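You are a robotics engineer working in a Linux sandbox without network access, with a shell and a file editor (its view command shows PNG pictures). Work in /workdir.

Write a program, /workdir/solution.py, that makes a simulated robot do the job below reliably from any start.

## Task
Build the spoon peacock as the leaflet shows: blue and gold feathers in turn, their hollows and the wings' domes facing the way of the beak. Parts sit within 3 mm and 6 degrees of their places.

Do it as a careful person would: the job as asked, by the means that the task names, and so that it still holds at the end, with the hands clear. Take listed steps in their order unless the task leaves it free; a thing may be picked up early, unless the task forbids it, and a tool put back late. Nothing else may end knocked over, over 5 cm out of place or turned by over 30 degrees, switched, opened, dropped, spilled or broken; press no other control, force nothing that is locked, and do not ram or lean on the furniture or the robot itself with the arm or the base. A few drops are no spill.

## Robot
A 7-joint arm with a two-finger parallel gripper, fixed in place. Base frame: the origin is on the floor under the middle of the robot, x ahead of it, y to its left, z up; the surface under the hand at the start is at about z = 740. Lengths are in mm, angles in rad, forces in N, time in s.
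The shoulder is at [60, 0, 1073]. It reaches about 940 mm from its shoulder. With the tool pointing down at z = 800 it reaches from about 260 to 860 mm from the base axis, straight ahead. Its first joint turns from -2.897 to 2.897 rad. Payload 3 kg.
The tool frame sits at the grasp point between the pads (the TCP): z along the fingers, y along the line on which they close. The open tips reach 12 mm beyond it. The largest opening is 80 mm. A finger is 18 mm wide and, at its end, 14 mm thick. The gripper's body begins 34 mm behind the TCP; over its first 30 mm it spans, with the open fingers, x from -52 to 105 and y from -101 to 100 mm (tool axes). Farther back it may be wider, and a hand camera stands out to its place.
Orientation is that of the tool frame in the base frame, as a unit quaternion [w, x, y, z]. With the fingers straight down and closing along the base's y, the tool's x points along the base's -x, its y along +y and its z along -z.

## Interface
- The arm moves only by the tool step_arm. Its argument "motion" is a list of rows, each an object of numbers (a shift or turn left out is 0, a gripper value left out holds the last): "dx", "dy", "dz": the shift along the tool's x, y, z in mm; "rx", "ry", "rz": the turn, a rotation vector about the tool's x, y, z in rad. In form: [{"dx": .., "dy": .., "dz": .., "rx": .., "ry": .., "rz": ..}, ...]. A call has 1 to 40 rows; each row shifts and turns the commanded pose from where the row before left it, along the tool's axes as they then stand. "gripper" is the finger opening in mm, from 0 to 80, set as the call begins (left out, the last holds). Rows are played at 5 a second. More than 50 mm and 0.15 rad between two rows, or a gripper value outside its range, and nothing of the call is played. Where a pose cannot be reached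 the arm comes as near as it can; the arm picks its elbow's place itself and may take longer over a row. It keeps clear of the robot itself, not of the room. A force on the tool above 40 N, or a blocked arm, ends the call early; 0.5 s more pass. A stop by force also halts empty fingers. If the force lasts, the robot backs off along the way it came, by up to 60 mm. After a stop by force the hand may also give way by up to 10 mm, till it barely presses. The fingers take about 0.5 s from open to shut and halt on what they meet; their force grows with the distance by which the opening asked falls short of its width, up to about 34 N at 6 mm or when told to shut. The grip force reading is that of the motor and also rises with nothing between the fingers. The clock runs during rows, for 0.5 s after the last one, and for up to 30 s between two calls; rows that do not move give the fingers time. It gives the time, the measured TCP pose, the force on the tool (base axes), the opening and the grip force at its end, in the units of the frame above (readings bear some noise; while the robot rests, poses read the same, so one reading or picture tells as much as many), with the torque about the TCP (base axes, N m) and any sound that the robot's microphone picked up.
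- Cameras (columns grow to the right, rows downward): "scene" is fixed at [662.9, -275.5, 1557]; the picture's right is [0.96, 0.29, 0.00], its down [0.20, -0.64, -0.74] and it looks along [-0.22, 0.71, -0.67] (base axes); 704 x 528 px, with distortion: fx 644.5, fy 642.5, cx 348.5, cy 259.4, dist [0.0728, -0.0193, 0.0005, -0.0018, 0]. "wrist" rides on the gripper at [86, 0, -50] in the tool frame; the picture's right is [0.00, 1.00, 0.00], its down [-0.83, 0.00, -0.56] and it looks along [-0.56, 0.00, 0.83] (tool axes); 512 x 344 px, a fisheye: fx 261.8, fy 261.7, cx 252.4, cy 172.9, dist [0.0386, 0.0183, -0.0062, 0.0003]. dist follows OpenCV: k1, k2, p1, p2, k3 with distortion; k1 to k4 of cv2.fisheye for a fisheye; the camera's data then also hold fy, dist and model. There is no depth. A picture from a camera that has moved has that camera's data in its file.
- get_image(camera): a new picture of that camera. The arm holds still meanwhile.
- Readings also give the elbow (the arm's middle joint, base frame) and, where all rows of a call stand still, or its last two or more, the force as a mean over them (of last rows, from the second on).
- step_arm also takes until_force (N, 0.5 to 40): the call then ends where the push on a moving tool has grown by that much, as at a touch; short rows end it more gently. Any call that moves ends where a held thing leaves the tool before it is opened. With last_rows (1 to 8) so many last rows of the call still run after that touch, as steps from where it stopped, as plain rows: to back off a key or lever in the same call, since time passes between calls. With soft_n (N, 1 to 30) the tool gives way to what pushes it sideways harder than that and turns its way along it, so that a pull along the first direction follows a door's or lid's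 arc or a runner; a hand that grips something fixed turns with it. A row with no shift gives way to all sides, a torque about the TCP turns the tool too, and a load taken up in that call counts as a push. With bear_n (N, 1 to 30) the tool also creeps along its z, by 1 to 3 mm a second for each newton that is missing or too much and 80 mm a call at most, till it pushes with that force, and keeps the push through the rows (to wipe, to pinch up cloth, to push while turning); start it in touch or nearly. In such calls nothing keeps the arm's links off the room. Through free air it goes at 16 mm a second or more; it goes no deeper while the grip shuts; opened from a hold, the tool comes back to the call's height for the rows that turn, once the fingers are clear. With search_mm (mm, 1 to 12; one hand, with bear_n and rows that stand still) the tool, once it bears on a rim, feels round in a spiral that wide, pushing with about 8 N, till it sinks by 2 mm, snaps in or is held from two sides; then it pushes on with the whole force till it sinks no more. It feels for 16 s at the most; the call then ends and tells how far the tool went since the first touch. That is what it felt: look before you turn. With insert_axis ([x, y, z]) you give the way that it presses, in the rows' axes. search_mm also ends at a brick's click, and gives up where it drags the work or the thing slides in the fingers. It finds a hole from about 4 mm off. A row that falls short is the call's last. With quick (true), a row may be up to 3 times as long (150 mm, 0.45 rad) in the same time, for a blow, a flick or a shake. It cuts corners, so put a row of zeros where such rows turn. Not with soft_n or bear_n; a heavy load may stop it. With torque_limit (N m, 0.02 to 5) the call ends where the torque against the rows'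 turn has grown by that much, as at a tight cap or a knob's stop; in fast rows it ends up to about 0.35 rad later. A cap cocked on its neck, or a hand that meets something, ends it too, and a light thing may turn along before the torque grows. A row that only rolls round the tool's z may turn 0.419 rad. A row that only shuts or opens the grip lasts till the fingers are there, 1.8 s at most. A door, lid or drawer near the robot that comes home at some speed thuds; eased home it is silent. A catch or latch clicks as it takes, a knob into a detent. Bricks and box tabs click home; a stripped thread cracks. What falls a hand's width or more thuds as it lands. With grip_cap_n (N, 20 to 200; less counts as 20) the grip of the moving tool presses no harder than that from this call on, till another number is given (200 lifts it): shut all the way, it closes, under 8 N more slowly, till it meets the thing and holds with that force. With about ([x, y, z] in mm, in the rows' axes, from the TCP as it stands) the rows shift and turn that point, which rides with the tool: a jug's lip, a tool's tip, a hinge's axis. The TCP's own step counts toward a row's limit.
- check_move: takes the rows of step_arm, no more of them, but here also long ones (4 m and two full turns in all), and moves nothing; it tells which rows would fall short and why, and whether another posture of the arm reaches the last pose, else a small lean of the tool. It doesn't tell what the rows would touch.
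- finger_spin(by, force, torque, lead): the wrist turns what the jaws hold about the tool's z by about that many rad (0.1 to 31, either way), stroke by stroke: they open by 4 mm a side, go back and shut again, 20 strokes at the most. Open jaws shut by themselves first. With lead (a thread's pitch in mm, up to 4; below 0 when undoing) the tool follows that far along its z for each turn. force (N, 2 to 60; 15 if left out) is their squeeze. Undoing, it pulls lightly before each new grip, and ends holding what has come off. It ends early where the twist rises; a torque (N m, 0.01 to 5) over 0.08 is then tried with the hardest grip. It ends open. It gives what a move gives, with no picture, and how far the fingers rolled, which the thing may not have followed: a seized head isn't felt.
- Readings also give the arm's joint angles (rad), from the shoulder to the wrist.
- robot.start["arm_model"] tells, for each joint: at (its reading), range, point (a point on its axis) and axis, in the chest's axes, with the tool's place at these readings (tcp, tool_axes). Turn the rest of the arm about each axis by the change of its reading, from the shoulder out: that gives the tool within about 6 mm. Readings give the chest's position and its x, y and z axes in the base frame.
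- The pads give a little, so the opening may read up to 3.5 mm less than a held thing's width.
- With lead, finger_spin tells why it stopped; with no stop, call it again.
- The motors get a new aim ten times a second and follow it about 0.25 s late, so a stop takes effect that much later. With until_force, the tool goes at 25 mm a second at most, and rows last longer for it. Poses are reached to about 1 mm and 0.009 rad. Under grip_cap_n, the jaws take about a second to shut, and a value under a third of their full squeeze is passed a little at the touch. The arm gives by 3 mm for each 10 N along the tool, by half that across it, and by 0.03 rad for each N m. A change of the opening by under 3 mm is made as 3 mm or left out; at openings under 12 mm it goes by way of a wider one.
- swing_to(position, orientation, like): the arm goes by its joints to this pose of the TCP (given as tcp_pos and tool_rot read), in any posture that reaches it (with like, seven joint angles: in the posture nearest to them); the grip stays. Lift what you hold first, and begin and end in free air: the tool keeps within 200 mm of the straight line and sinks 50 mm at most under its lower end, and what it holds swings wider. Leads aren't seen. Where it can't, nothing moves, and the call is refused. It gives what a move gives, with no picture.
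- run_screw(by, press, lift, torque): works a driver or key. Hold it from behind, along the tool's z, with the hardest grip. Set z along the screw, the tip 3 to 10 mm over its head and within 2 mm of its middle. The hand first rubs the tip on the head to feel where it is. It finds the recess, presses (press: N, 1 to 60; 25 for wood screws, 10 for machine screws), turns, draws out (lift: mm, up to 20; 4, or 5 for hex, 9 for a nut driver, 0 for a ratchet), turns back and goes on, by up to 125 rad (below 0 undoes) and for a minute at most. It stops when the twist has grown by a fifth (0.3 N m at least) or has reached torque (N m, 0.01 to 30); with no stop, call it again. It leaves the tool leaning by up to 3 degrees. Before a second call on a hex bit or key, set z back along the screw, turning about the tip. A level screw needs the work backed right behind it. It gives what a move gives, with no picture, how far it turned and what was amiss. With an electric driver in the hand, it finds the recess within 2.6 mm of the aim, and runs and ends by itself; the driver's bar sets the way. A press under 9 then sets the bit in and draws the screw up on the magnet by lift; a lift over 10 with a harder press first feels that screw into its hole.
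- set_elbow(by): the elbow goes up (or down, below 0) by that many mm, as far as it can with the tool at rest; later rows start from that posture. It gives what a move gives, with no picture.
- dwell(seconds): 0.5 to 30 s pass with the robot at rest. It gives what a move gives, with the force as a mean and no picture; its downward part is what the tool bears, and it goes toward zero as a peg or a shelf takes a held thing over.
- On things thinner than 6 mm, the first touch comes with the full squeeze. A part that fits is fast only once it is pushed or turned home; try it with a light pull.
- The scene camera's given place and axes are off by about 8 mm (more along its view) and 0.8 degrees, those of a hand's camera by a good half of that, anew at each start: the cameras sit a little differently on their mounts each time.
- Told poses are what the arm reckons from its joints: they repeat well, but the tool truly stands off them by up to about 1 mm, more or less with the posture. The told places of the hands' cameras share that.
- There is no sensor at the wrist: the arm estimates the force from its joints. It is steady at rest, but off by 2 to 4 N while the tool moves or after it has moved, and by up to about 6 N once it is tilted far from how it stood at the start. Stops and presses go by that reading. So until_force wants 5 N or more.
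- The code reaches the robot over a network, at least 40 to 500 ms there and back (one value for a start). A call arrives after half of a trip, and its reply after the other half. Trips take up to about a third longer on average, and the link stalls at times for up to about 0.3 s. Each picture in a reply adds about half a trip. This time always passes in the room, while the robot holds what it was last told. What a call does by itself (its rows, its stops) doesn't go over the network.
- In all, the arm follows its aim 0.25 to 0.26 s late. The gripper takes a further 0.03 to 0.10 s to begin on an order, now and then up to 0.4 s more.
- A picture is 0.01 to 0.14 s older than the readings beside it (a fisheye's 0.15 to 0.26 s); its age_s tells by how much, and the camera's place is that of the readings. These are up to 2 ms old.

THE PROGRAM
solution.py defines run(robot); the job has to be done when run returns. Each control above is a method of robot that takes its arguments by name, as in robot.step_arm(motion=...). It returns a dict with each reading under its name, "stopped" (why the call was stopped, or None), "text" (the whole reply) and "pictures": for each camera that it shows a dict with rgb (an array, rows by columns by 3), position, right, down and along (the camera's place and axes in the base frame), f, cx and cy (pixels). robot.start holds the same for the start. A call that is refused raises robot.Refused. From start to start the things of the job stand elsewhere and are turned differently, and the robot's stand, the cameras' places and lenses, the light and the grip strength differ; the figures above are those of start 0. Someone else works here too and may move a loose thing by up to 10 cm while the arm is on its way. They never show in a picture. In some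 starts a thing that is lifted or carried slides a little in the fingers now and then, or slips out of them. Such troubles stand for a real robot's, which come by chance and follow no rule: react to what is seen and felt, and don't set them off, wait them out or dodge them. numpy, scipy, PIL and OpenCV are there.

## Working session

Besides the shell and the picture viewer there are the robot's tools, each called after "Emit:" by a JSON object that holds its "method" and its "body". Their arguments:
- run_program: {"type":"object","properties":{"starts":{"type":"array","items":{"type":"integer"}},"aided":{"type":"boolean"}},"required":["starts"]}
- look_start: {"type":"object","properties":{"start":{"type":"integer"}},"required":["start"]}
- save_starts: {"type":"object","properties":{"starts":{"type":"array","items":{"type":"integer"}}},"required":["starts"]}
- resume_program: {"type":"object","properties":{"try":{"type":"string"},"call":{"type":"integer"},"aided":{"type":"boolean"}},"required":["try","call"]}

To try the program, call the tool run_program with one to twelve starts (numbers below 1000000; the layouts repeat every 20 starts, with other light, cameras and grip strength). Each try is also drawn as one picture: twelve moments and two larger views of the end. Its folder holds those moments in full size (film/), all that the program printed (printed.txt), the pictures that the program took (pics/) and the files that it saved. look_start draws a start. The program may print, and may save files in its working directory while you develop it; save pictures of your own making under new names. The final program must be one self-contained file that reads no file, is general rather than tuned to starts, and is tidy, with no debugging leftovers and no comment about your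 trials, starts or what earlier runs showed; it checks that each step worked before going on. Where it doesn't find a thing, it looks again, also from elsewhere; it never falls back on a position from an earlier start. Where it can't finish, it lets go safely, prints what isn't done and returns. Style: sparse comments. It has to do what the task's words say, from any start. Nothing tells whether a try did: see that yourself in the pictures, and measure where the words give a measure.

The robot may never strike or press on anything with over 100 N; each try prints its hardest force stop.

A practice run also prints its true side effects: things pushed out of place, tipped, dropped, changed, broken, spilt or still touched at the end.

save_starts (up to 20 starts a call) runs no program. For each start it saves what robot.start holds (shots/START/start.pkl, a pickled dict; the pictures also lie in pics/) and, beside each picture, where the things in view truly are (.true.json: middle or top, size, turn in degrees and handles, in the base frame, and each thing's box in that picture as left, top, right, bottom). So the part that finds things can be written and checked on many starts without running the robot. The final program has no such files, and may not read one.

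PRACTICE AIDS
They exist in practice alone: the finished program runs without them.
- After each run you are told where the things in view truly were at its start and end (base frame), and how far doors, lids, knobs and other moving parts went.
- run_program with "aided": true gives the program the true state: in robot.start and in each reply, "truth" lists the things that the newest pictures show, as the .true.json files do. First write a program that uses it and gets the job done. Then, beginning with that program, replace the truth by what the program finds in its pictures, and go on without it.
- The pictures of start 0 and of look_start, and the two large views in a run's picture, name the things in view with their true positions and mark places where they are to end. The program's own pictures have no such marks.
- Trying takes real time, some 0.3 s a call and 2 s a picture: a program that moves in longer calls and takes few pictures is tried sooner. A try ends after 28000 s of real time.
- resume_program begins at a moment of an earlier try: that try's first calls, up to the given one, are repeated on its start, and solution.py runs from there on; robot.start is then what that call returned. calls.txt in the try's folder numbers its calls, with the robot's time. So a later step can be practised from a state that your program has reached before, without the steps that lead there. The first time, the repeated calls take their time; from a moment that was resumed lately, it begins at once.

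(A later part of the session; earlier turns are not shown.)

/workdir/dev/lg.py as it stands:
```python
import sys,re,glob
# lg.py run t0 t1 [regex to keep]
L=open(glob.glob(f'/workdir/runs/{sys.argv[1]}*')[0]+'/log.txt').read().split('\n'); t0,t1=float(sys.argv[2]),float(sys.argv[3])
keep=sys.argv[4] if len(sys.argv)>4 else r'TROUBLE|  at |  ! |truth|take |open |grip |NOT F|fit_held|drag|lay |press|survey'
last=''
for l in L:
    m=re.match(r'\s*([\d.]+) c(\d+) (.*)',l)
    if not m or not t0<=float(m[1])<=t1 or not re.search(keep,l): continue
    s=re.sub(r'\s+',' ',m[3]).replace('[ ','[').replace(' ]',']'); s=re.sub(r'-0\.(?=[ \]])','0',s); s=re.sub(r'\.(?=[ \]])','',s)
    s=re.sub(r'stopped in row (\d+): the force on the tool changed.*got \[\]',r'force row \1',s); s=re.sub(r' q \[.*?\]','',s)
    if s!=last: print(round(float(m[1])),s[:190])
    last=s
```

Emit:
{"method": "run_program", "body": {"starts": [212,214,217,218,304,305,306,307,308,309,310,311], "aided": true}}

```text
start 212: the program ran to its end; ended at 1176 s after 665 calls; force stops 2, the hardest at 42 N; side effects: none; picture: runs/034_start212/film.png
truly, at the start (base frame, mm): peacock plinth middle [415.0, -124.0, 780.0], turned -59.0 degrees; tail fan middle [528.0, -427.0, 803.0], turned -80.0 degrees; blue feather middle [596.0, 206.0, 812.0], turned -96.0 degrees; gold feather middle [514.0, 189.0, 812.0], turned -96.0 degrees; blue feather middle [591.0, 156.0, 812.0], turned -96.0 degrees; gold feather middle [509.0, 140.0, 812.0], turned -96.0 degrees; blue feather middle [586.0, 106.0, 812.0], turned -96.0 degrees; gold feather middle [504.0, 90.0, 812.0], turned -96.0 degrees; blue feather middle [580.0, 56.0, 812.0], turned -96.0 degrees; leg tube middle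 [459.0, -413.0, 777.0], turned -80.0 degrees; leg tube middle [468.0, -463.0, 777.0], turned -80.0 degrees; peacock body middle [489.0, -322.0, 795.0], turned -80.0 degrees; wing middle [364.0, -334.0, 785.0], turned -80.0 degrees; wing middle [373.0, -388.0, 785.0], turned -80.0 degrees; peacock neck middle [547.0, -187.0, 747.0], turned 44.0 degrees; crest middle [387.0, -437.0, 769.0], turned -80.0 degrees
truly, at the end (base frame, mm): peacock plinth middle [476.0, -64.0, 780.0], turned -122.0 degrees; tail fan middle [509.0, -84.0, 821.0], turned -122.0 degrees; blue feather middle [556.0, -14.0, 865.0], turned -122.0 degrees; gold feather middle [544.0, -32.0, 888.0], turned -122.0 degrees; blue feather middle [466.0, -157.0, 865.0], turned -122.0 degrees; gold feather middle [478.0, -140.0, 888.0], turned -122.0 degrees; blue feather middle [529.0, -56.0, 904.0], turned -122.0 degrees; gold feather middle [513.0, -87.0, 910.0], turned -122.0 degrees; blue feather middle [493.0, -116.0, 904.0], turned -122.0 degrees; leg tube middle [457.0, -66.0, 785.0], turned -128.0 degrees; peacock body middle [462.0, -55.0, 837.0], turned -122.0 degrees; wing middle [492.0, -18.0, 880.0], turned -124.0 degrees; wing middle [442.0, -99.0, 880.0], turned -119.0 degrees; peacock neck middle [430.0, -35.0, 904.0], turned -122.0 degrees; crest middle [432.0, -36.0, 969.0], turned -122.0 degrees; parts block middle [451.0, -395.0, 765.0], turned -80.0 degrees
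the tube did not go in
The peacock is built.
seated 15 real 1201 pictures 204

start 214: the program ran to its end; ended at 1202 s after 581 calls; force stops 1, the hardest at 45 N; side effects: none; picture: runs/034_start214/film.png
truly, at the start (base frame, mm): peacock plinth middle [407.0, 440.0, 780.0], turned 133.0 degrees; tail fan middle [730.0, 368.0, 803.0], turned -39.0 degrees; blue feather middle [231.0, 716.0, 812.0], turned -36.0 degrees; gold feather middle [205.0, 637.0, 812.0], turned -36.0 degrees; blue feather middle [272.0, 687.0, 812.0], turned -36.0 degrees; gold feather middle [245.0, 608.0, 812.0], turned -36.0 degrees; blue feather middle [312.0, 658.0, 812.0], turned -36.0 degrees; gold feather middle [285.0, 578.0, 812.0], turned -36.0 degrees; blue feather middle [353.0, 628.0, 812.0], turned -36.0 degrees; leg tube middle [670.0, 333.0, 777.0], turned -39.0 degrees; leg tube middle [709.0, 302.0, 777.0], turned -39.0 degrees; peacock body middle [632.0, 422.0, 795.0], turned -39.0 degrees; wing middle [546.0, 330.0, 785.0], turned -39.0 degrees; wing middle [589.0, 296.0, 785.0], turned -39.0 degrees; peacock neck middle [614.0, 134.0, 747.0], turned 110.0 degrees; crest middle [630.0, 268.0, 769.0], turned -39.0 degrees
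truly, at the end (base frame, mm): peacock plinth middle [371.0, 440.0, 780.0], turned -32.0 degrees; tail fan middle [391.0, 472.0, 821.0], turned -32.0 degrees; blue feather middle [321.0, 518.0, 866.0], turned -32.0 degrees; gold feather middle [340.0, 507.0, 889.0], turned -32.0 degrees; blue feather middle [465.0, 428.0, 864.0], turned -32.0 degrees; gold feather middle [447.0, 441.0, 888.0], turned -32.0 degrees; blue feather middle [364.0, 492.0, 904.0], turned -32.0 degrees; gold feather middle [395.0, 476.0, 910.0], turned -32.0 degrees; blue feather middle [423.0, 455.0, 903.0], turned -32.0 degrees; peacock body middle [362.0, 425.0, 837.0], turned -32.0 degrees; wing middle [324.0, 455.0, 880.0], turned -34.0 degrees; wing middle [405.0, 405.0, 880.0], turned -30.0 degrees; peacock neck middle [341.0, 393.0, 904.0], turned -32.0 degrees; crest middle [343.0, 397.0, 969.0], turned -35.0 degrees
the plinth is not where it was
The peacock is built.
seated 15 real 1133 pictures 195

start 217: the program ran to its end; ended at 1066 s after 624 calls; force stops 1, the hardest at 42 N; side effects: none; picture: runs/034_start217/film.png
truly, at the start (base frame, mm): peacock plinth middle [578.0, 380.0, 780.0], turned 128.0 degrees; tail fan middle [789.0, 152.0, 803.0], turned -53.0 degrees; blue feather middle [330.0, 596.0, 812.0], turned -54.0 degrees; gold feather middle [280.0, 528.0, 812.0], turned -54.0 degrees; blue feather middle [359.0, 556.0, 812.0], turned -54.0 degrees; gold feather middle [310.0, 488.0, 812.0], turned -54.0 degrees; blue feather middle [389.0, 515.0, 812.0], turned -54.0 degrees; gold feather middle [339.0, 448.0, 812.0], turned -54.0 degrees; blue feather middle [419.0, 475.0, 812.0], turned -54.0 degrees; leg tube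 middle [722.0, 132.0, 777.0], turned -53.0 degrees; leg tube middle [753.0, 93.0, 777.0], turned -53.0 degrees; peacock body middle [706.0, 227.0, 795.0], turned -53.0 degrees; wing middle [601.0, 159.0, 785.0], turned -53.0 degrees; wing middle [634.0, 115.0, 785.0], turned -53.0 degrees; peacock neck middle [785.0, 331.0, 747.0], turned -70.0 degrees; crest middle [668.0, 78.0, 769.0], turned -53.0 degrees
truly, at the end (base frame, mm): peacock plinth middle [560.0, 383.0, 780.0], turned -34.0 degrees; tail fan middle [582.0, 414.0, 821.0], turned -35.0 degrees; blue feather middle [514.0, 464.0, 866.0], turned -34.0 degrees; gold feather middle [533.0, 452.0, 889.0], turned -34.0 degrees; blue feather middle [653.0, 368.0, 864.0], turned -35.0 degrees; gold feather middle [636.0, 381.0, 888.0], turned -35.0 degrees; blue feather middle [556.0, 436.0, 904.0], turned -34.0 degrees; gold feather middle [586.0, 418.0, 910.0], turned -35.0 degrees; blue feather middle [613.0, 396.0, 904.0], turned -35.0 degrees; leg tube middle [541.0, 377.0, 785.0], turned -35.0 degrees; leg tube middle [561.0, 363.0, 785.0], turned -35.0 degrees; peacock body middle [551.0, 369.0, 837.0], turned -34.0 degrees; wing middle [515.0, 401.0, 880.0], turned -37.0 degrees; wing middle [593.0, 347.0, 880.0], turned -32.0 degrees; peacock neck middle [529.0, 338.0, 904.0], turned -34.0 degrees; crest middle [531.0, 341.0, 969.0], turned -35.0 degrees
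the plinth is not where it was
The peacock is built.
seated 15 real 1078 pictures 210

start 218: the program ran to its end; ended at 3018 s after 1544 calls; force stops 0; side effects: peacock wing on the floor; picture: runs/034_start218/film.png
truly, at the start (base frame, mm): peacock plinth middle [492.0, 111.0, 780.0], turned -2.0 degrees; tail fan middle [661.0, -192.0, 803.0], turned -87.0 degrees; blue feather middle [474.0, 372.0, 812.0], turned -93.0 degrees; gold feather middle [392.0, 351.0, 812.0], turned -93.0 degrees; blue feather middle [471.0, 322.0, 812.0], turned -93.0 degrees; gold feather middle [389.0, 301.0, 812.0], turned -93.0 degrees; blue feather middle [468.0, 272.0, 812.0], turned -93.0 degrees; gold feather middle [387.0, 251.0, 812.0], turned -93.0 degrees; blue feather middle [465.0, 222.0, 812.0], turned -93.0 degrees; leg tube middle [595.0, -171.0, 777.0], turned -87.0 degrees; leg tube middle [598.0, -221.0, 777.0], turned -87.0 degrees; peacock body middle [635.0, -83.0, 795.0], turned -87.0 degrees; wing middle [509.0, -81.0, 785.0], turned -87.0 degrees; wing middle [512.0, -136.0, 785.0], turned -87.0 degrees; peacock neck middle [399.0, -241.0, 747.0], turned 133.0 degrees; crest middle [520.0, -185.0, 769.0], turned -87.0 degrees
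truly, at the end (base frame, mm): peacock plinth middle [593.0, 151.0, 780.0], turned -84.0 degrees; tail fan middle [631.0, 155.0, 821.0], turned -84.0 degrees; blue feather middle [624.0, 239.0, 866.0], turned -84.0 degrees; gold feather middle [627.0, 217.0, 889.0], turned -84.0 degrees; blue feather middle [643.0, 70.0, 865.0], turned -84.0 degrees; gold feather middle [641.0, 92.0, 888.0], turned -84.0 degrees; blue feather middle [630.0, 189.0, 904.0], turned -84.0 degrees; gold feather middle [634.0, 158.0, 910.0], turned -84.0 degrees; blue feather middle [637.0, 120.0, 904.0], turned -84.0 degrees; leg tube middle [576.0, 161.0, 785.0], turned -84.0 degrees; leg tube middle [579.0, 137.0, 785.0], turned -83.0 degrees; peacock body middle [577.0, 149.0, 837.0], turned -84.0 degrees; wing middle [510.0, -81.0, 785.0], turned -87.0 degrees; peacock neck middle [399.0, -241.0, 747.0], turned 133.0 degrees; crest middle [521.0, -185.0, 769.0], turned -87.0 degrees; parts block middle [589.0, -151.0, 765.0], turned -87.0 degrees
the gold feather seems to have slid in the fingers
the wing did not go in
the wing seems to have slid in the fingers
the wing is not where it was put
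the wing slipped out of the fingers
the wing was not found
Not in place: wing, wing, neck, crest
seated 11 real 2432 pictures 645

start 304: the program ran to its end; ended at 1127 s after 577 calls; force stops 0; side effects: none; picture: runs/034_start304/film.png
truly, at the start (base frame, mm): peacock plinth middle [421.0, 546.0, 780.0], turned 17.0 degrees; tail fan middle [678.0, 270.0, 803.0], turned -51.0 degrees; blue feather middle [158.0, 559.0, 812.0], turned -32.0 degrees; gold feather middle [137.0, 478.0, 812.0], turned -32.0 degrees; blue feather middle [201.0, 533.0, 812.0], turned -32.0 degrees; gold feather middle [180.0, 452.0, 812.0], turned -32.0 degrees; blue feather middle [243.0, 507.0, 812.0], turned -32.0 degrees; gold feather middle [223.0, 426.0, 812.0], turned -32.0 degrees; blue feather middle [286.0, 481.0, 812.0], turned -32.0 degrees; leg tube middle [612.0, 248.0, 777.0], turned -51.0 degrees; leg tube middle [643.0, 209.0, 777.0], turned -51.0 degrees; peacock body middle [593.0, 342.0, 795.0], turned -51.0 degrees; wing middle [489.0, 271.0, 785.0], turned -51.0 degrees; wing middle [524.0, 228.0, 785.0], turned -51.0 degrees; peacock neck middle [336.0, 366.0, 747.0], turned -173.0 degrees; crest middle [559.0, 193.0, 769.0], turned -51.0 degrees
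truly, at the end (base frame, mm): peacock plinth middle [422.0, 547.0, 780.0], turned -29.0 degrees; tail fan middle [440.0, 581.0, 821.0], turned -29.0 degrees; blue feather middle [367.0, 624.0, 865.0], turned -29.0 degrees; gold feather middle [387.0, 614.0, 888.0], turned -29.0 degrees; blue feather middle [515.0, 541.0, 865.0], turned -29.0 degrees; gold feather middle [496.0, 552.0, 888.0], turned -29.0 degrees; blue feather middle [411.0, 600.0, 904.0], turned -29.0 degrees; gold feather middle [442.0, 584.0, 910.0], turned -29.0 degrees; blue feather middle [472.0, 566.0, 904.0], turned -29.0 degrees; leg tube middle [403.0, 540.0, 785.0], turned -28.0 degrees; leg tube middle [424.0, 527.0, 785.0], turned -29.0 degrees; peacock body middle [413.0, 533.0, 837.0], turned -29.0 degrees; wing middle [374.0, 561.0, 880.0], turned -31.0 degrees; wing middle [458.0, 514.0, 880.0], turned -27.0 degrees; peacock neck middle [395.0, 500.0, 904.0], turned -29.0 degrees; crest middle [397.0, 503.0, 969.0], turned -29.0 degrees
the gold feather seems to have slid in the fingers
the gold feather did not go in
The peacock is built.
seated 15 real 1102 pictures 197

start 305: the program ran to its end; ended at 1502 s after 710 calls; force stops 0; side effects: none; picture: runs/034_start305/film.png
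truly, at the start (base frame, mm): peacock plinth middle [583.0, -132.0, 780.0], turned 140.0 degrees; tail fan middle [587.0, -429.0, 803.0], turned -69.0 degrees; blue feather middle [517.0, 216.0, 812.0], turned -65.0 degrees; gold feather middle [455.0, 160.0, 812.0], turned -65.0 degrees; blue feather middle [538.0, 171.0, 812.0], turned -65.0 degrees; gold feather middle [476.0, 115.0, 812.0], turned -65.0 degrees; blue feather middle [559.0, 126.0, 812.0], turned -65.0 degrees; gold feather middle [497.0, 69.0, 812.0], turned -65.0 degrees; blue feather middle [580.0, 80.0, 812.0], turned -65.0 degrees; leg tube middle [518.0, -429.0, 777.0], turned -69.0 degrees; leg tube middle [535.0, -475.0, 777.0], turned -69.0 degrees; peacock body middle [529.0, -333.0, 795.0], turned -69.0 degrees; wing middle [409.0, -368.0, 785.0], turned -69.0 degrees; wing middle [428.0, -420.0, 785.0], turned -69.0 degrees; peacock neck middle [410.0, -222.0, 747.0], turned -60.0 degrees; crest middle [450.0, -465.0, 769.0], turned -69.0 degrees
truly, at the end (base frame, mm): peacock plinth middle [584.0, -131.0, 780.0], turned -111.0 degrees; tail fan middle [620.0, -145.0, 821.0], turned -111.0 degrees; blue feather middle [652.0, -67.0, 865.0], turned -111.0 degrees; gold feather middle [644.0, -87.0, 888.0], turned -111.0 degrees; blue feather middle [592.0, -225.0, 865.0], turned -111.0 degrees; gold feather middle [600.0, -205.0, 888.0], turned -111.0 degrees; blue feather middle [635.0, -113.0, 904.0], turned -111.0 degrees; gold feather middle [625.0, -147.0, 910.0], turned -111.0 degrees; blue feather middle [610.0, -179.0, 904.0], turned -111.0 degrees; leg tube middle [565.0, -137.0, 785.0], turned -111.0 degrees; peacock body middle [569.0, -125.0, 837.0], turned -111.0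 degrees; wing middle [591.0, -83.0, 880.0], turned -113.0 degrees; wing middle [556.0, -172.0, 880.0], turned -109.0 degrees; peacock neck middle [533.0, -112.0, 904.0], turned -111.0 degrees; crest middle [536.0, -113.0, 969.0], turned -111.0 degrees; feather block middle [505.0, 128.0, 750.0], turned -65.0 degrees
the blue feather seems to have slid in the fingers
the blue feather slipped out of the fingers
the blue feather did not go in
the wing did not go in
the neck seems to have slid in the fingers
The peacock is built.
seated 15 real 1349 pictures 234

start 306: the program ran to its end; ended at 872 s after 532 calls; force stops 0; side effects: none; picture: runs/034_start306/film.png
truly, at the start (base frame, mm): peacock plinth middle [507.0, 480.0, 780.0], turned 86.0 degrees; tail fan middle [728.0, 308.0, 803.0], turned -22.0 degrees; blue feather middle [195.0, 538.0, 812.0], turned -39.0 degrees; gold feather middle [164.0, 460.0, 812.0], turned -39.0 degrees; blue feather middle [234.0, 506.0, 812.0], turned -39.0 degrees; gold feather middle [203.0, 428.0, 812.0], turned -39.0 degrees; blue feather middle [273.0, 475.0, 812.0], turned -39.0 degrees; gold feather middle [242.0, 397.0, 812.0], turned -39.0 degrees; blue feather middle [312.0, 443.0, 812.0], turned -39.0 degrees; leg tube middle [680.0, 257.0, 777.0], turned -22.0 degrees; leg tube middle [727.0, 239.0, 777.0], turned -22.0 degrees; peacock body middle [618.0, 330.0, 795.0], turned -22.0 degrees; wing middle [562.0, 218.0, 785.0], turned -22.0 degrees; wing middle [614.0, 197.0, 785.0], turned -22.0 degrees; peacock neck middle [388.0, 144.0, 747.0], turned 47.0 degrees; crest middle [662.0, 183.0, 769.0], turned -22.0 degrees
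truly, at the end (base frame, mm): peacock plinth middle [503.0, 482.0, 780.0], turned -40.0 degrees; tail fan middle [528.0, 511.0, 821.0], turned -41.0 degrees; blue feather middle [466.0, 568.0, 865.0], turned -41.0 degrees; gold feather middle [483.0, 554.0, 889.0], turned -41.0 degrees; blue feather middle [594.0, 458.0, 865.0], turned -41.0 degrees; gold feather middle [578.0, 472.0, 888.0], turned -41.0 degrees; blue feather middle [504.0, 536.0, 904.0], turned -41.0 degrees; gold feather middle [532.0, 515.0, 910.0], turned -41.0 degrees; blue feather middle [557.0, 490.0, 904.0], turned -41.0 degrees; leg tube middle [484.0, 478.0, 785.0], turned -40.0 degrees; leg tube middle [502.0, 462.0, 785.0], turned -40.0 degrees; peacock body middle [493.0, 469.0, 837.0], turned -40.0 degrees; wing middle [460.0, 505.0, 880.0], turned -42.0 degrees; wing middle [533.0, 443.0, 880.0], turned -39.0 degrees; peacock neck middle [468.0, 441.0, 904.0], turned -40.0 degrees; crest middle [471.0, 443.0, 969.0], turned -38.0 degrees
the plinth is not where it was
The peacock is built.
seated 15 real 920 pictures 184

start 307: the program ran to its end; ended at 972 s after 543 calls; force stops 0; side effects: none; picture: runs/034_start307/film.png
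truly, at the start (base frame, mm): peacock plinth middle [604.0, 356.0, 780.0], turned -69.0 degrees; tail fan middle [885.0, 270.0, 803.0], turned -28.0 degrees; blue feather middle [380.0, 667.0, 812.0], turned -36.0 degrees; gold feather middle [353.0, 588.0, 812.0], turned -36.0 degrees; blue feather middle [420.0, 638.0, 812.0], turned -36.0 degrees; gold feather middle [394.0, 559.0, 812.0], turned -36.0 degrees; blue feather middle [461.0, 609.0, 812.0], turned -36.0 degrees; gold feather middle [434.0, 529.0, 812.0], turned -36.0 degrees; blue feather middle [501.0, 580.0, 812.0], turned -36.0 degrees; leg tube middle [833.0, 225.0, 777.0], turned -28.0 degrees; leg tube middle [877.0, 201.0, 777.0], turned -28.0 degrees; peacock body middle [779.0, 304.0, 795.0], turned -28.0 degrees; wing middle [711.0, 198.0, 785.0], turned -28.0 degrees; wing middle [760.0, 172.0, 785.0], turned -28.0 degrees; peacock neck middle [594.0, 186.0, 747.0], turned -129.0 degrees; crest middle [806.0, 153.0, 769.0], turned -28.0 degrees
truly, at the end (base frame, mm): peacock plinth middle [565.0, 356.0, 780.0], turned -66.0 degrees; tail fan middle [600.0, 372.0, 821.0], turned -66.0 degrees; blue feather middle [568.0, 450.0, 865.0], turned -66.0 degrees; gold feather middle [577.0, 431.0, 888.0], turned -66.0 degrees; blue feather middle [636.0, 295.0, 865.0], turned -67.0 degrees; gold feather middle [628.0, 316.0, 888.0], turned -66.0 degrees; blue feather middle [588.0, 405.0, 904.0], turned -66.0 degrees; gold feather middle [605.0, 374.0, 910.0], turned -66.0 degrees; blue feather middle [616.0, 341.0, 904.0], turned -66.0 degrees; leg tube middle [545.0, 361.0, 785.0], turned -66.0 degrees; leg tube middle [555.0, 339.0, 785.0], turned -67.0 degrees; peacock body middle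 [549.0, 350.0, 837.0], turned -66.0 degrees; wing middle [535.0, 395.0, 880.0], turned -69.0 degrees; wing middle [573.0, 308.0, 880.0], turned -64.0 degrees; peacock neck middle [514.0, 334.0, 904.0], turned -66.0 degrees; crest middle [518.0, 336.0, 969.0], turned -66.0 degrees
the fan seems to have slid in the fingers
The peacock is built.
seated 15 real 1043 pictures 180

start 308: the program ran to its end; ended at 1053 s after 620 calls; force stops 0; side effects: none; picture: runs/034_start308/film.png
truly, at the start (base frame, mm): peacock plinth middle [598.0, 406.0, 780.0], turned -108.0 degrees; tail fan middle [810.0, 235.0, 803.0], turned -53.0 degrees; blue feather middle [397.0, 607.0, 812.0], turned -73.0 degrees; gold feather middle [327.0, 560.0, 812.0], turned -73.0 degrees; blue feather middle [411.0, 559.0, 812.0], turned -73.0 degrees; gold feather middle [342.0, 512.0, 812.0], turned -73.0 degrees; blue feather middle [426.0, 512.0, 812.0], turned -73.0 degrees; gold feather middle [357.0, 464.0, 812.0], turned -73.0 degrees; blue feather middle [440.0, 464.0, 812.0], turned -73.0 degrees; leg tube middle [743.0, 215.0, 777.0], turned -53.0 degrees; leg tube middle [773.0, 176.0, 777.0], turned -53.0 degrees; peacock body middle [728.0, 310.0, 795.0], turned -53.0 degrees; wing middle [622.0, 243.0, 785.0], turned -53.0 degrees; wing middle [655.0, 199.0, 785.0], turned -53.0 degrees; peacock neck middle [533.0, 100.0, 747.0], turned -72.0 degrees; crest middle [689.0, 162.0, 769.0], turned -53.0 degrees
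truly, at the end (base frame, mm): peacock plinth middle [586.0, 438.0, 780.0], turned -48.0 degrees; tail fan middle [615.0, 464.0, 821.0], turned -48.0 degrees; blue feather middle [561.0, 529.0, 865.0], turned -48.0 degrees; gold feather middle [575.0, 513.0, 888.0], turned -48.0 degrees; blue feather middle [673.0, 402.0, 865.0], turned -48.0 degrees; gold feather middle [659.0, 419.0, 888.0], turned -48.0 degrees; blue feather middle [594.0, 492.0, 904.0], turned -48.0 degrees; gold feather middle [619.0, 467.0, 910.0], turned -48.0 degrees; blue feather middle [640.0, 439.0, 904.0], turned -48.0 degrees; leg tube middle [566.0, 437.0, 785.0], turned -48.0 degrees; leg tube middle [583.0, 419.0, 785.0], turned -47.0 degrees; peacock body middle [574.0, 427.0, 837.0], turned -48.0 degrees; wing middle [547.0, 467.0, 881.0], turned -50.0 degrees; wing middle [610.0, 395.0, 880.0], turned -46.0 degrees; peacock neck middle [546.0, 402.0, 904.0], turned -48.0 degrees; crest middle [550.0, 406.0, 969.0], turned -48.0 degrees
the plinth is not where it was
The peacock is built.
seated 15 real 1120 pictures 202

start 309: the program ran to its end; ended at 867 s after 513 calls; force stops 0; side effects: none; picture: runs/034_start309/film.png
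truly, at the start (base frame, mm): peacock plinth middle [625.0, 107.0, 780.0], turned -109.0 degrees; tail fan middle [562.0, -430.0, 803.0], turned -98.0 degrees; blue feather middle [402.0, 163.0, 812.0], turned -53.0 degrees; gold feather middle [353.0, 95.0, 812.0], turned -53.0 degrees; blue feather middle [432.0, 123.0, 812.0], turned -53.0 degrees; gold feather middle [383.0, 55.0, 812.0], turned -53.0 degrees; blue feather middle [462.0, 83.0, 812.0], turned -53.0 degrees; gold feather middle [413.0, 15.0, 812.0], turned -53.0 degrees; blue feather middle [492.0, 43.0, 812.0], turned -53.0 degrees; leg tube middle [501.0, -396.0, 777.0], turned -98.0 degrees; leg tube middle [494.0, -446.0, 777.0], turned -98.0 degrees; peacock body middle [557.0, -318.0, 795.0], turned -98.0 degrees; wing middle [434.0, -291.0, 785.0], turned -98.0 degrees; wing middle [426.0, -346.0, 785.0], turned -98.0 degrees; peacock neck middle [339.0, -436.0, 747.0], turned -145.0 degrees; crest middle [424.0, -396.0, 769.0], turned -98.0 degrees
truly, at the end (base frame, mm): peacock plinth middle [626.0, 107.0, 780.0], turned -109.0 degrees; tail fan middle [662.0, 95.0, 821.0], turned -109.0 degrees; blue feather middle [637.0, 15.0, 867.0], turned -109.0 degrees; gold feather middle [645.0, 36.0, 890.0], turned -109.0 degrees; blue feather middle [692.0, 175.0, 863.0], turned -109.0 degrees; gold feather middle [686.0, 155.0, 887.0], turned -109.0 degrees; blue feather middle [653.0, 63.0, 905.0], turned -109.0 degrees; gold feather middle [668.0, 99.0, 910.0], turned -109.0 degrees; blue feather middle [677.0, 129.0, 903.0], turned -109.0 degrees; leg tube middle [614.0, 124.0, 785.0], turned -109.0 degrees; leg tube middle [607.0, 101.0, 785.0], turned -114.0 degrees; peacock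 body middle [610.0, 112.0, 837.0], turned -109.0 degrees; wing middle [630.0, 156.0, 880.0], turned -111.0 degrees; wing middle [599.0, 66.0, 880.0], turned -107.0 degrees; peacock neck middle [574.0, 125.0, 904.0], turned -109.0 degrees; crest middle [576.0, 124.0, 969.0], turned -109.0 degrees
The peacock is built.
seated 15 real 965 pictures 171

start 310: the program ran to its end; ended at 1128 s after 564 calls; force stops 1, the hardest at 40 N; side effects: none; picture: runs/034_start310/film.png
truly, at the start (base frame, mm): peacock plinth middle [307.0, 387.0, 780.0], turned -109.0 degrees; tail fan middle [538.0, 209.0, 803.0], turned -46.0 degrees; blue feather middle [217.0, 711.0, 812.0], turned -52.0 degrees; gold feather middle [170.0, 642.0, 812.0], turned -52.0 degrees; blue feather middle [248.0, 672.0, 812.0], turned -52.0 degrees; gold feather middle [201.0, 603.0, 812.0], turned -52.0 degrees; blue feather middle [279.0, 633.0, 812.0], turned -52.0 degrees; gold feather middle [232.0, 563.0, 812.0], turned -52.0 degrees; blue feather middle [310.0, 593.0, 812.0], turned -52.0 degrees; leg tube middle [474.0, 181.0, 777.0], turned -46.0 degrees; leg tube middle [509.0, 145.0, 777.0], turned -46.0 degrees; peacock body middle [447.0, 273.0, 795.0], turned -46.0 degrees; wing middle [350.0, 193.0, 785.0], turned -46.0 degrees; wing middle [389.0, 153.0, 785.0], turned -46.0 degrees; peacock neck middle [716.0, 202.0, 747.0], turned 154.0 degrees; crest middle [427.0, 121.0, 769.0], turned -46.0 degrees
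truly, at the end (base frame, mm): peacock plinth middle [348.0, 428.0, 780.0], turned -47.0 degrees; tail fan middle [376.0, 454.0, 821.0], turned -48.0 degrees; blue feather middle [322.0, 518.0, 865.0], turned -47.0 degrees; gold feather middle [336.0, 502.0, 888.0], turned -48.0 degrees; blue feather middle [435.0, 392.0, 865.0], turned -48.0 degrees; gold feather middle [421.0, 409.0, 888.0], turned -48.0 degrees; blue feather middle [355.0, 481.0, 904.0], turned -48.0 degrees; gold feather middle [380.0, 457.0, 910.0], turned -48.0 degrees; blue feather middle [402.0, 429.0, 904.0], turned -48.0 degrees; leg tube middle [345.0, 408.0, 785.0], turned -48.0 degrees; peacock body middle [336.0, 416.0, 837.0], turned -47.0 degrees; wing middle [307.0, 455.0, 880.0], turned -50.0 degrees; wing middle [372.0, 385.0, 880.0], turned -45.0 degrees; peacock neck middle [308.0, 391.0, 904.0], turned -47.0 degrees; crest middle [310.0, 393.0, 969.0], turned -47.0 degrees; parts block middle [457.0, 192.0, 765.0], turned -46.0 degrees
the wing did not go in
The peacock is built.
seated 15 real 1109 pictures 185

start 311: the program ran to its end; ended at 1104 s after 610 calls; force stops 0; side effects: none; picture: runs/034_start311/film.png
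truly, at the start (base frame, mm): peacock plinth middle [484.0, 347.0, 780.0], turned -139.0 degrees; tail fan middle [635.0, 140.0, 803.0], turned -45.0 degrees; blue feather middle [337.0, 624.0, 812.0], turned -67.0 degrees; gold feather middle [273.0, 570.0, 812.0], turned -67.0 degrees; blue feather middle [356.0, 578.0, 812.0], turned -67.0 degrees; gold feather middle [293.0, 524.0, 812.0], turned -67.0 degrees; blue feather middle [376.0, 532.0, 812.0], turned -67.0 degrees; gold feather middle [312.0, 478.0, 812.0], turned -67.0 degrees; blue feather middle [396.0, 486.0, 812.0], turned -67.0 degrees; leg tube middle [571.0, 112.0, 777.0], turned -45.0 degrees; leg tube middle [606.0, 76.0, 777.0], turned -45.0 degrees; peacock body middle [543.0, 204.0, 795.0], turned -45.0 degrees; wing middle [447.0, 123.0, 785.0], turned -45.0 degrees; wing middle [486.0, 84.0, 785.0], turned -45.0 degrees; peacock neck middle [682.0, 23.0, 747.0], turned 177.0 degrees; crest middle [524.0, 51.0, 769.0], turned -45.0 degrees
truly, at the end (base frame, mm): peacock plinth middle [487.0, 328.0, 780.0], turned -50.0 degrees; tail fan middle [516.0, 352.0, 821.0], turned -50.0 degrees; blue feather middle [464.0, 418.0, 866.0], turned -50.0 degrees; gold feather middle [479.0, 402.0, 889.0], turned -50.0 degrees; blue feather middle [572.0, 288.0, 864.0], turned -50.0 degrees; gold feather middle [559.0, 305.0, 888.0], turned -50.0 degrees; blue feather middle [496.0, 380.0, 904.0], turned -50.0 degrees; gold feather middle [521.0, 355.0, 910.0], turned -50.0 degrees; blue feather middle [541.0, 326.0, 903.0], turned -50.0 degrees; leg tube middle [467.0, 327.0, 785.0], turned -50.0 degrees; peacock body middle [474.0, 317.0, 837.0], turned -50.0 degrees; wing middle [447.0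, 357.0, 880.0], turned -52.0 degrees; wing middle [509.0, 284.0, 880.0], turned -48.0 degrees; peacock neck middle [445.0, 293.0, 904.0], turned -50.0 degrees; crest middle [448.0, 295.0, 969.0], turned -50.0 degrees; parts block middle [553.0, 123.0, 765.0], turned -45.0 degrees
the neck did not go in
the neck slipped out of the fingers
The peacock is built.
seated 15 real 1069 pictures 199
```

```bash
cd /workdir; grep -n "TROUBLE" runs/034_start218/log.txt | cut -c1-200 | head -20; T=$(grep -n "plan wing" runs/034_start218/log.txt | head -1 | cut -d: -f2 | awk '{print $1}'); echo $T; python dev/lg.py 034_start218 $T 1300 | head -120
```

```text
47: 176.7 c96 TROUBLE Trouble the gold feather seems to have slid in the fingers ['advance', 'insert'] [ 634.   155.5 1006.3]
119: 320.3 c184 TROUBLE Trouble the gold feather seems to have slid in the fingers ['advance', 'insert'] [620.3 271.3 967.3]
129: 337.8 c193 TROUBLE Trouble the gold feather seems to have slid in the fingers ['advance', 'insert'] [ 524.8 -235.4  917.2]
334: 715.4 c447 TROUBLE Trouble the wing did not go in ['advance', 'insert'] [389.4 351.3 846.5]
350: 743.8 c463 TROUBLE Trouble the wing did not go in ['advance', 'insert'] [388.9 351.  848.3]
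365: 773.0 c482 TROUBLE Trouble the wing did not go in ['advance', 'insert'] [466.2 320.1 847.6]
374: 790.3 c490 TROUBLE Trouble the wing seems to have slid in the fingers ['advance', 'insert'] [466.8 320.1 849.6]
390: 818.3 c506 TROUBLE Trouble the wing did not go in ['advance', 'insert'] [465.8 319.  854.3]
405: 851.2 c526 TROUBLE Trouble the wing did not go in ['advance', 'insert'] [389.8 349.1 854.3]
420: 881.6 c543 TROUBLE Trouble the wing did not go in ['advance', 'insert'] [388.8 351.6 854.2]
435: 907.6 c558 TROUBLE Trouble the wing did not go in ['advance', 'insert'] [388.1 349.  854. ]
450: 936.4 c574 TROUBLE Trouble the wing did not go in ['advance', 'insert'] [467.6 319.6 849.6]
459: 955.5 c582 TROUBLE Trouble the wing seems to have slid in the fingers ['advance', 'insert'] [467.5 321.4 856.2]
474: 984.4 c597 TROUBLE Trouble the wing did not go in ['advance', 'insert'] [467.1 323.3 856.5]
489:1011.9 c612 TROUBLE Trouble the wing did not go in ['advance', 'insert'] [472.2 374.5 861.3]
504:1039.6 c627 TROUBLE Trouble the wing did not go in ['advance', 'insert'] [472.5 373.8 861.1]
519:1067.4 c642 TROUBLE Trouble the wing did not go in ['advance', 'insert'] [473.2 374.8 860.1]
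534:1095.1 c661 TROUBLE Trouble the wing did not go in ['advance', 'insert'] [ 522.5 -238.2  860.3]
549:1118.4 c679 TROUBLE Trouble the wing did not go in ['advance', 'insert'] [ 521.5 -237.6  859.7]
564:1138.8 c694 TROUBLE Trouble the wing did not go in ['advance', 'insert'] [ 520.4 -238.7  859.3]
681.2
681  [0 0.3 0.9 -0.9 0 0.1] truth [-0.3 -15.6 98.3] off [-0.3 -0.3 0.4] tilt 0 vs 0.5
681  grip 4 to rack [-50 -40 4 0 0 180]
681 take wing 
694  open 8.2 err [-0.6 0 0.2 0 0.1 0] F [-0.7 -0.4 -1.5]
707  fit_held 1.74
712  ! force row 7 F [-0.2, 0.6, 0.9] open 8.0
714  at [0.5 -0.4 16.4 0 0.2 0.2] F [0.6 0.2 0.9]
715 TROUBLE Trouble the wing did not go in ['advance', 'insert'] [389.4 351.3 846.5]
725  fit_held 0.46
725  truth [35.6 152.5 252.2] off [-0.8 0.6 -1] tilt 5 vs 1.1 open 7.8 vs grip [-0.7 -0.5 1.1 -0.5 -0.3 -0.1]
725  grip 5 to rack [-50 -40 4 0 0 180]
740  ! force row 6 F [0.9, 2.2, 1.4] open 7.8
742  at [0.5 -0.4 17.3 -0.1 0.1 -0.2] F [2.3 -0.8 1.4]
744 TROUBLE Trouble the wing did not go in ['advance', 'insert'] [388.9 351 848.3]
754  fit_held 1.25
754  truth [33.7 153.7 252.2] off [-1.4 0.9 -0.1] tilt 7 vs 1.7 open 7.8 vs grip [-1.6 -0.7 2.3 -1.6 0.6 0.3]
754  grip 5 to rack [-25 40 4 0 0 180]
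769  ! force row 7 F [1.7, 1.3, 1.4] open 7.8
771  at [0.3 0.5 16 0.1 -0.1 0] F [1.4 -1.6 1.4]
773 TROUBLE Trouble the wing did not go in ['advance', 'insert'] [466.2 320.1 847.6]
783  fit_held 0.85
783  truth [34.7 153.6 251.2] off [-1 0.8 -4.4] tilt 9 vs 1.3 open 7.4 vs grip [-1.5 -0.8 2.2 -1.6 1.5 0.8]
783  grip 5 to rack [-25 40 4 0 0 180]
790 TROUBLE Trouble the wing seems to have slid in the fingers ['advance', 'insert'] [466.8 320.1 849.6]
801  fit_held 5.34
801  truth [34 156.6 248.1] off [-0.9 1.5 -2.4] tilt 10 vs 1.3 open 6.9 vs grip [-1.9 -1.3 7.4 -1.6 1.3 2.1]
801  grip 5 to rack [-25 40 4 0 0 180]
815  ! force row 6 F [0.1, 1.2, -0.8] open 6.9
816  at [0.1 0.3 17.4 0 0.1 0.2] F [1.2 0 -0.8]
818 TROUBLE Trouble the wing did not go in ['advance', 'insert'] [465.8 319 854.3]
828  fit_held 2.34
828  truth [34.8 154.6 255.2] off [-2.4 0.9 0] tilt 12 vs 3.7 open 6.9 vs grip [-2.7 -1.1 9.3 -3.9 0.5 2]
828  grip 5 to rack [-50 -40 4 0 0 180]
847  ! force row 8 F [0.5, 1.0, -0.4] open 6.9
849  at [0.9 -0.7 15.8 -0.1 -0.3 -0.2] F [1 -0.4 -0.4]
851 TROUBLE Trouble the wing did not go in ['advance', 'insert'] [389.8 349.1 854.3]
864  fit_held 2.62
864  truth [37.7 153.3 256.2] off [-1.7 1.5 0.5] tilt 13 vs 1.4 open 6.9 vs grip [-2.4 -1.3 9.3 -1.6 1.3 2.2]
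864  grip 5 to rack [-50 -40 4 0 0 180]
877  ! force row 8 F [1.8, 0.4, 1.5] open 7.0
880  at [2.2 -1.8 15.2 -0.2 -0.4 0.2] F [0.5 -1.8 1.5]
882 TROUBLE Trouble the wing did not go in ['advance', 'insert'] [388.8 351.6 854.2]
892  fit_held 1.35
892  truth [33 156.8 255.1] off [-0.6 1 -1.2] tilt 15 vs 3.3 open 7.0 vs grip [-1.5 -1.3 8.5 -2.4 3.1 2.8]
892  grip 5 to rack [-50 -40 4 0 0 180]
904  ! force row 7 F [1.5, -0.3, -1.2] open 7.0
906  at [0.5 -0.1 15.8 0 0.1 0.2] F [-0.2 -1.5 -1.2]
908 TROUBLE Trouble the wing did not go in ['advance', 'insert'] [388.1 349 854]
918  fit_held 3.44
918  truth [33.8 136.5 243.3] off [-0.2 0 2.1] tilt 5 vs 12.1 open 7.0 vs grip [-1.2 -0.1 10.7 -3.4 4.2 3.6]
918  grip 5 to rack [-25 40 4 0 0 180]
934  at [0.6 -0.5 13.6 -0.3 -0.2 0.2] F [1.2 0.7 8.7]
936 TROUBLE Trouble the wing did not go in ['advance', 'insert'] [467.6 319.6 849.6]
947  fit_held 1.01
947  truth [36.1 139.3 245.3] off [0.8 0.3 -0.2] tilt 5 vs 12.1 open 7.0 vs grip [0.5 -0.3 8.1 -3.2 4.3 3.6]
947  grip 5 to rack [-25 40 4 0 0 180]
956 TROUBLE Trouble the wing seems to have slid in the fingers ['advance', 'insert'] [467.5 321.4 856.2]
967  fit_held 7.92
967  truth [34.6 143.4 236.2] off [4.1 -0.6 -2.2] tilt 11 vs 11.4 open 4.6 vs grip [2.1 1.2 15.4 -4.6 5.4 4.2]
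967  grip 5 to rack [-25 40 4 0 0 180]
982  at [2.5 -1.9 15.3 -0.1 -0.3 -0.1] F [2.5 -0.1 6.9]
984 TROUBLE Trouble the wing did not go in ['advance', 'insert'] [467.1 323.3 856.5]
995  fit_held 1.22
995  truth [37.8 145.1 245.2] off [6.3 -0.3 -2.3] tilt 13 vs 9.0 open 4.6 vs grip [3.7 1.6 14.6 -5.6 8.9 4.7]
995  grip 5 to rack [-75 40 4 0 0 180]
1008  ! force row 8 F [-0.7, 1.2, 1.8] open 4.6
1010  at [1.8 -1.3 16.1 -0.2 -0.2 -0.2] F [1.2 0.8 1.8]
1012 TROUBLE Trouble the wing did not go in ['advance', 'insert'] [472.2 374.5 861.3]
1023  fit_held 0.88
1023  truth [42.2 148.7 247.2] off [5.9 -0.6 -1.9] tilt 15 vs 9.0 open 4.6 vs grip [3.8 1.7 14.6 -6.1 9.7 5.3]
1023  grip 5 to rack [-75 40 4 0 0 180]
1036  ! force row 8 F [0.8, 0.5, 0.5] open 4.8
1038  at [1.6 -1.9 16 -0.2 -0.4 0.1] F [0.5 -0.8 0.5]
1040 TROUBLE Trouble the wing did not go in ['advance', 'insert'] [472.5 373.8 861.1]
1050  fit_held 0.96
1050  truth [42.2 148.7 246.2] off [5.1 -0.7 -1.8] tilt 16 vs 8.6 open 4.6 vs grip [4.1 1.6 14.6 -6.3 10.7 5.8]
1050  grip 5 to rack [-75 40 4 0 0 180]
1063  ! force row 8 F [0.7, 1.5, -1.3] open 4.6
1066  at [1.8 -1.3 15.5 -0.2 -0.4 -0.1] F [1.5 -0.6 -1.3]
1067 TROUBLE Trouble the wing did not go in ['advance', 'insert'] [473.2 374.8 860.1]
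1078  fit_held 0.42
1078  truth [42.4 150.6 246.2] off [6.2 -0.5 -1.9] tilt 18 vs 8.2 open 4.6 vs grip [4.9 1.7 14 -6.5 11.9 6.3]
1078  grip 5 to block [80 -70 4 0 0 0]
1091  ! force row 8 F [0.5, 1.8, 0.1] open 4.6
1093  at [1.1 1.2 15.1 -0.1 0.1 -0.2] F [-1.8 0.6 0.1]
1095 TROUBLE Trouble the wing did not go in ['advance', 'insert'] [522.5 -238.2 860.3]
1102  fit_held 2.27
1102  truth [43.6 152.5 246.2] off [6.4 0 -2.6] tilt 19 vs 6.8 open 4.6 vs grip [5.7 1.1 13.3 -5.3 12.3 5.9]
1102  grip 5 to block [80 -70 4 0 0 0]
1115  ! force row 6 F [1.9, 1.8, 0.4] open 4.6
1116  at [0.8 0.5 15.3 0.1 -0.2 0.1] F [-1.7 2 0.4]
1118 TROUBLE Trouble the wing did not go in ['advance', 'insert'] [521.5 -237.6 859.7]
1126  fit_held 0.78
1126  truth [40.8 153.9 247.2] off [5.6 0.4 -3.4] tilt 21 vs 6.5 open 4.6 vs grip [5.8 0.7 12.1 -5 12.4 5.8]
1126  grip 5 to block [80 -70 4 0 0 0]
1135  ! force row 6 F [0.3, -1.1, -0.3] open 4.6
1137  at [0.7 0.3 15.9 -0.1 0 -0.1] F [1.1 0.2 -0.3]
1139 TROUBLE Trouble the wing did not go in ['advance', 'insert'] [520.4 -238.7 859.3]
1146  fit_held 1.0
1146  truth [39.5 152 247.2] off [6.4 0.6 -2.9] tilt 22 vs 5.1 open 4.6 vs grip [6.2 0.6 11.6 -4.5 14.5 5.7]
1146  grip 5 to rack [-75 40 4 0 0 180]
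1162  ! force row 7 F [1.8, 1.2, -0.8] open 4.6
1164  at [1 -0.4 16.1 -0.2 0 0.1] F [1.3 -1.7 -0.8]
1166 TROUBLE Trouble the wing did not go in ['advance', 'insert'] [469 375 858.9]
1178  fit_held 5.06
1178  truth [40.8 153.8 243.2] off [4.7 0 -1.4] tilt 27 vs 5.8 open 3.0 vs grip [6.8 1.2 16.8 -4.9 14.1 7]
1178  grip 5 to rack [-75 40 4 0 0 180]
1193  at [1.3 -0.9 13.1 -0.2 -0.2 -0.1] F [2 -1.9 5.8]
1193  ! force row 4 F [0.1, 0.5, -0.8] open 3.0
1195  at [11.4 -2.8 11.9 -0.3 -0.6 0.3] F [0.5 -0.1 -0.8]
1196  at [12.1 -3.1 8.5 -0.4 -0.7 0.3] F [2.4 -1 4]
1197  ! None ['heard: thud'] F [0.4, 1.2, 0.0] open 24.2
1207  [-0.1 0 -2.1 -4.9 -0.7 0.2] truth [-227.9 -54.2 5.6] off [10.3 -43.6 -42.8] tilt 82 vs 4.9
1207 TROUBLE Trouble the wing is not where it was put ['advance'] [464.8 326.4 882.5]
1214  [0 0 -1.9 -4.9 1.9 0.1] truth [-227.9 -54.2 5.6] off [10.7 -43.6 -42.6] tilt 82 vs 5.2
1224  lying 267 [464.2 363.2 790.1] 0.95 [0.1 1 0.1] truth [-227.9 -54.2 5.6] off [0 0.4 0] tilt 82 vs 82.4
1224  [512.1 330 741.6 -11.2 -115.8 -132.9] truth [-227.9 -54.2 5.6] off [0 0.4 0] tilt 82 vs 82.4
1224  grip none
1236  ! force row 9 F [1.0, -0.6, 0.1] open 0.0
1240  ! force row 10 F [0.4, 0.7, -1.6] open 0.0
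```

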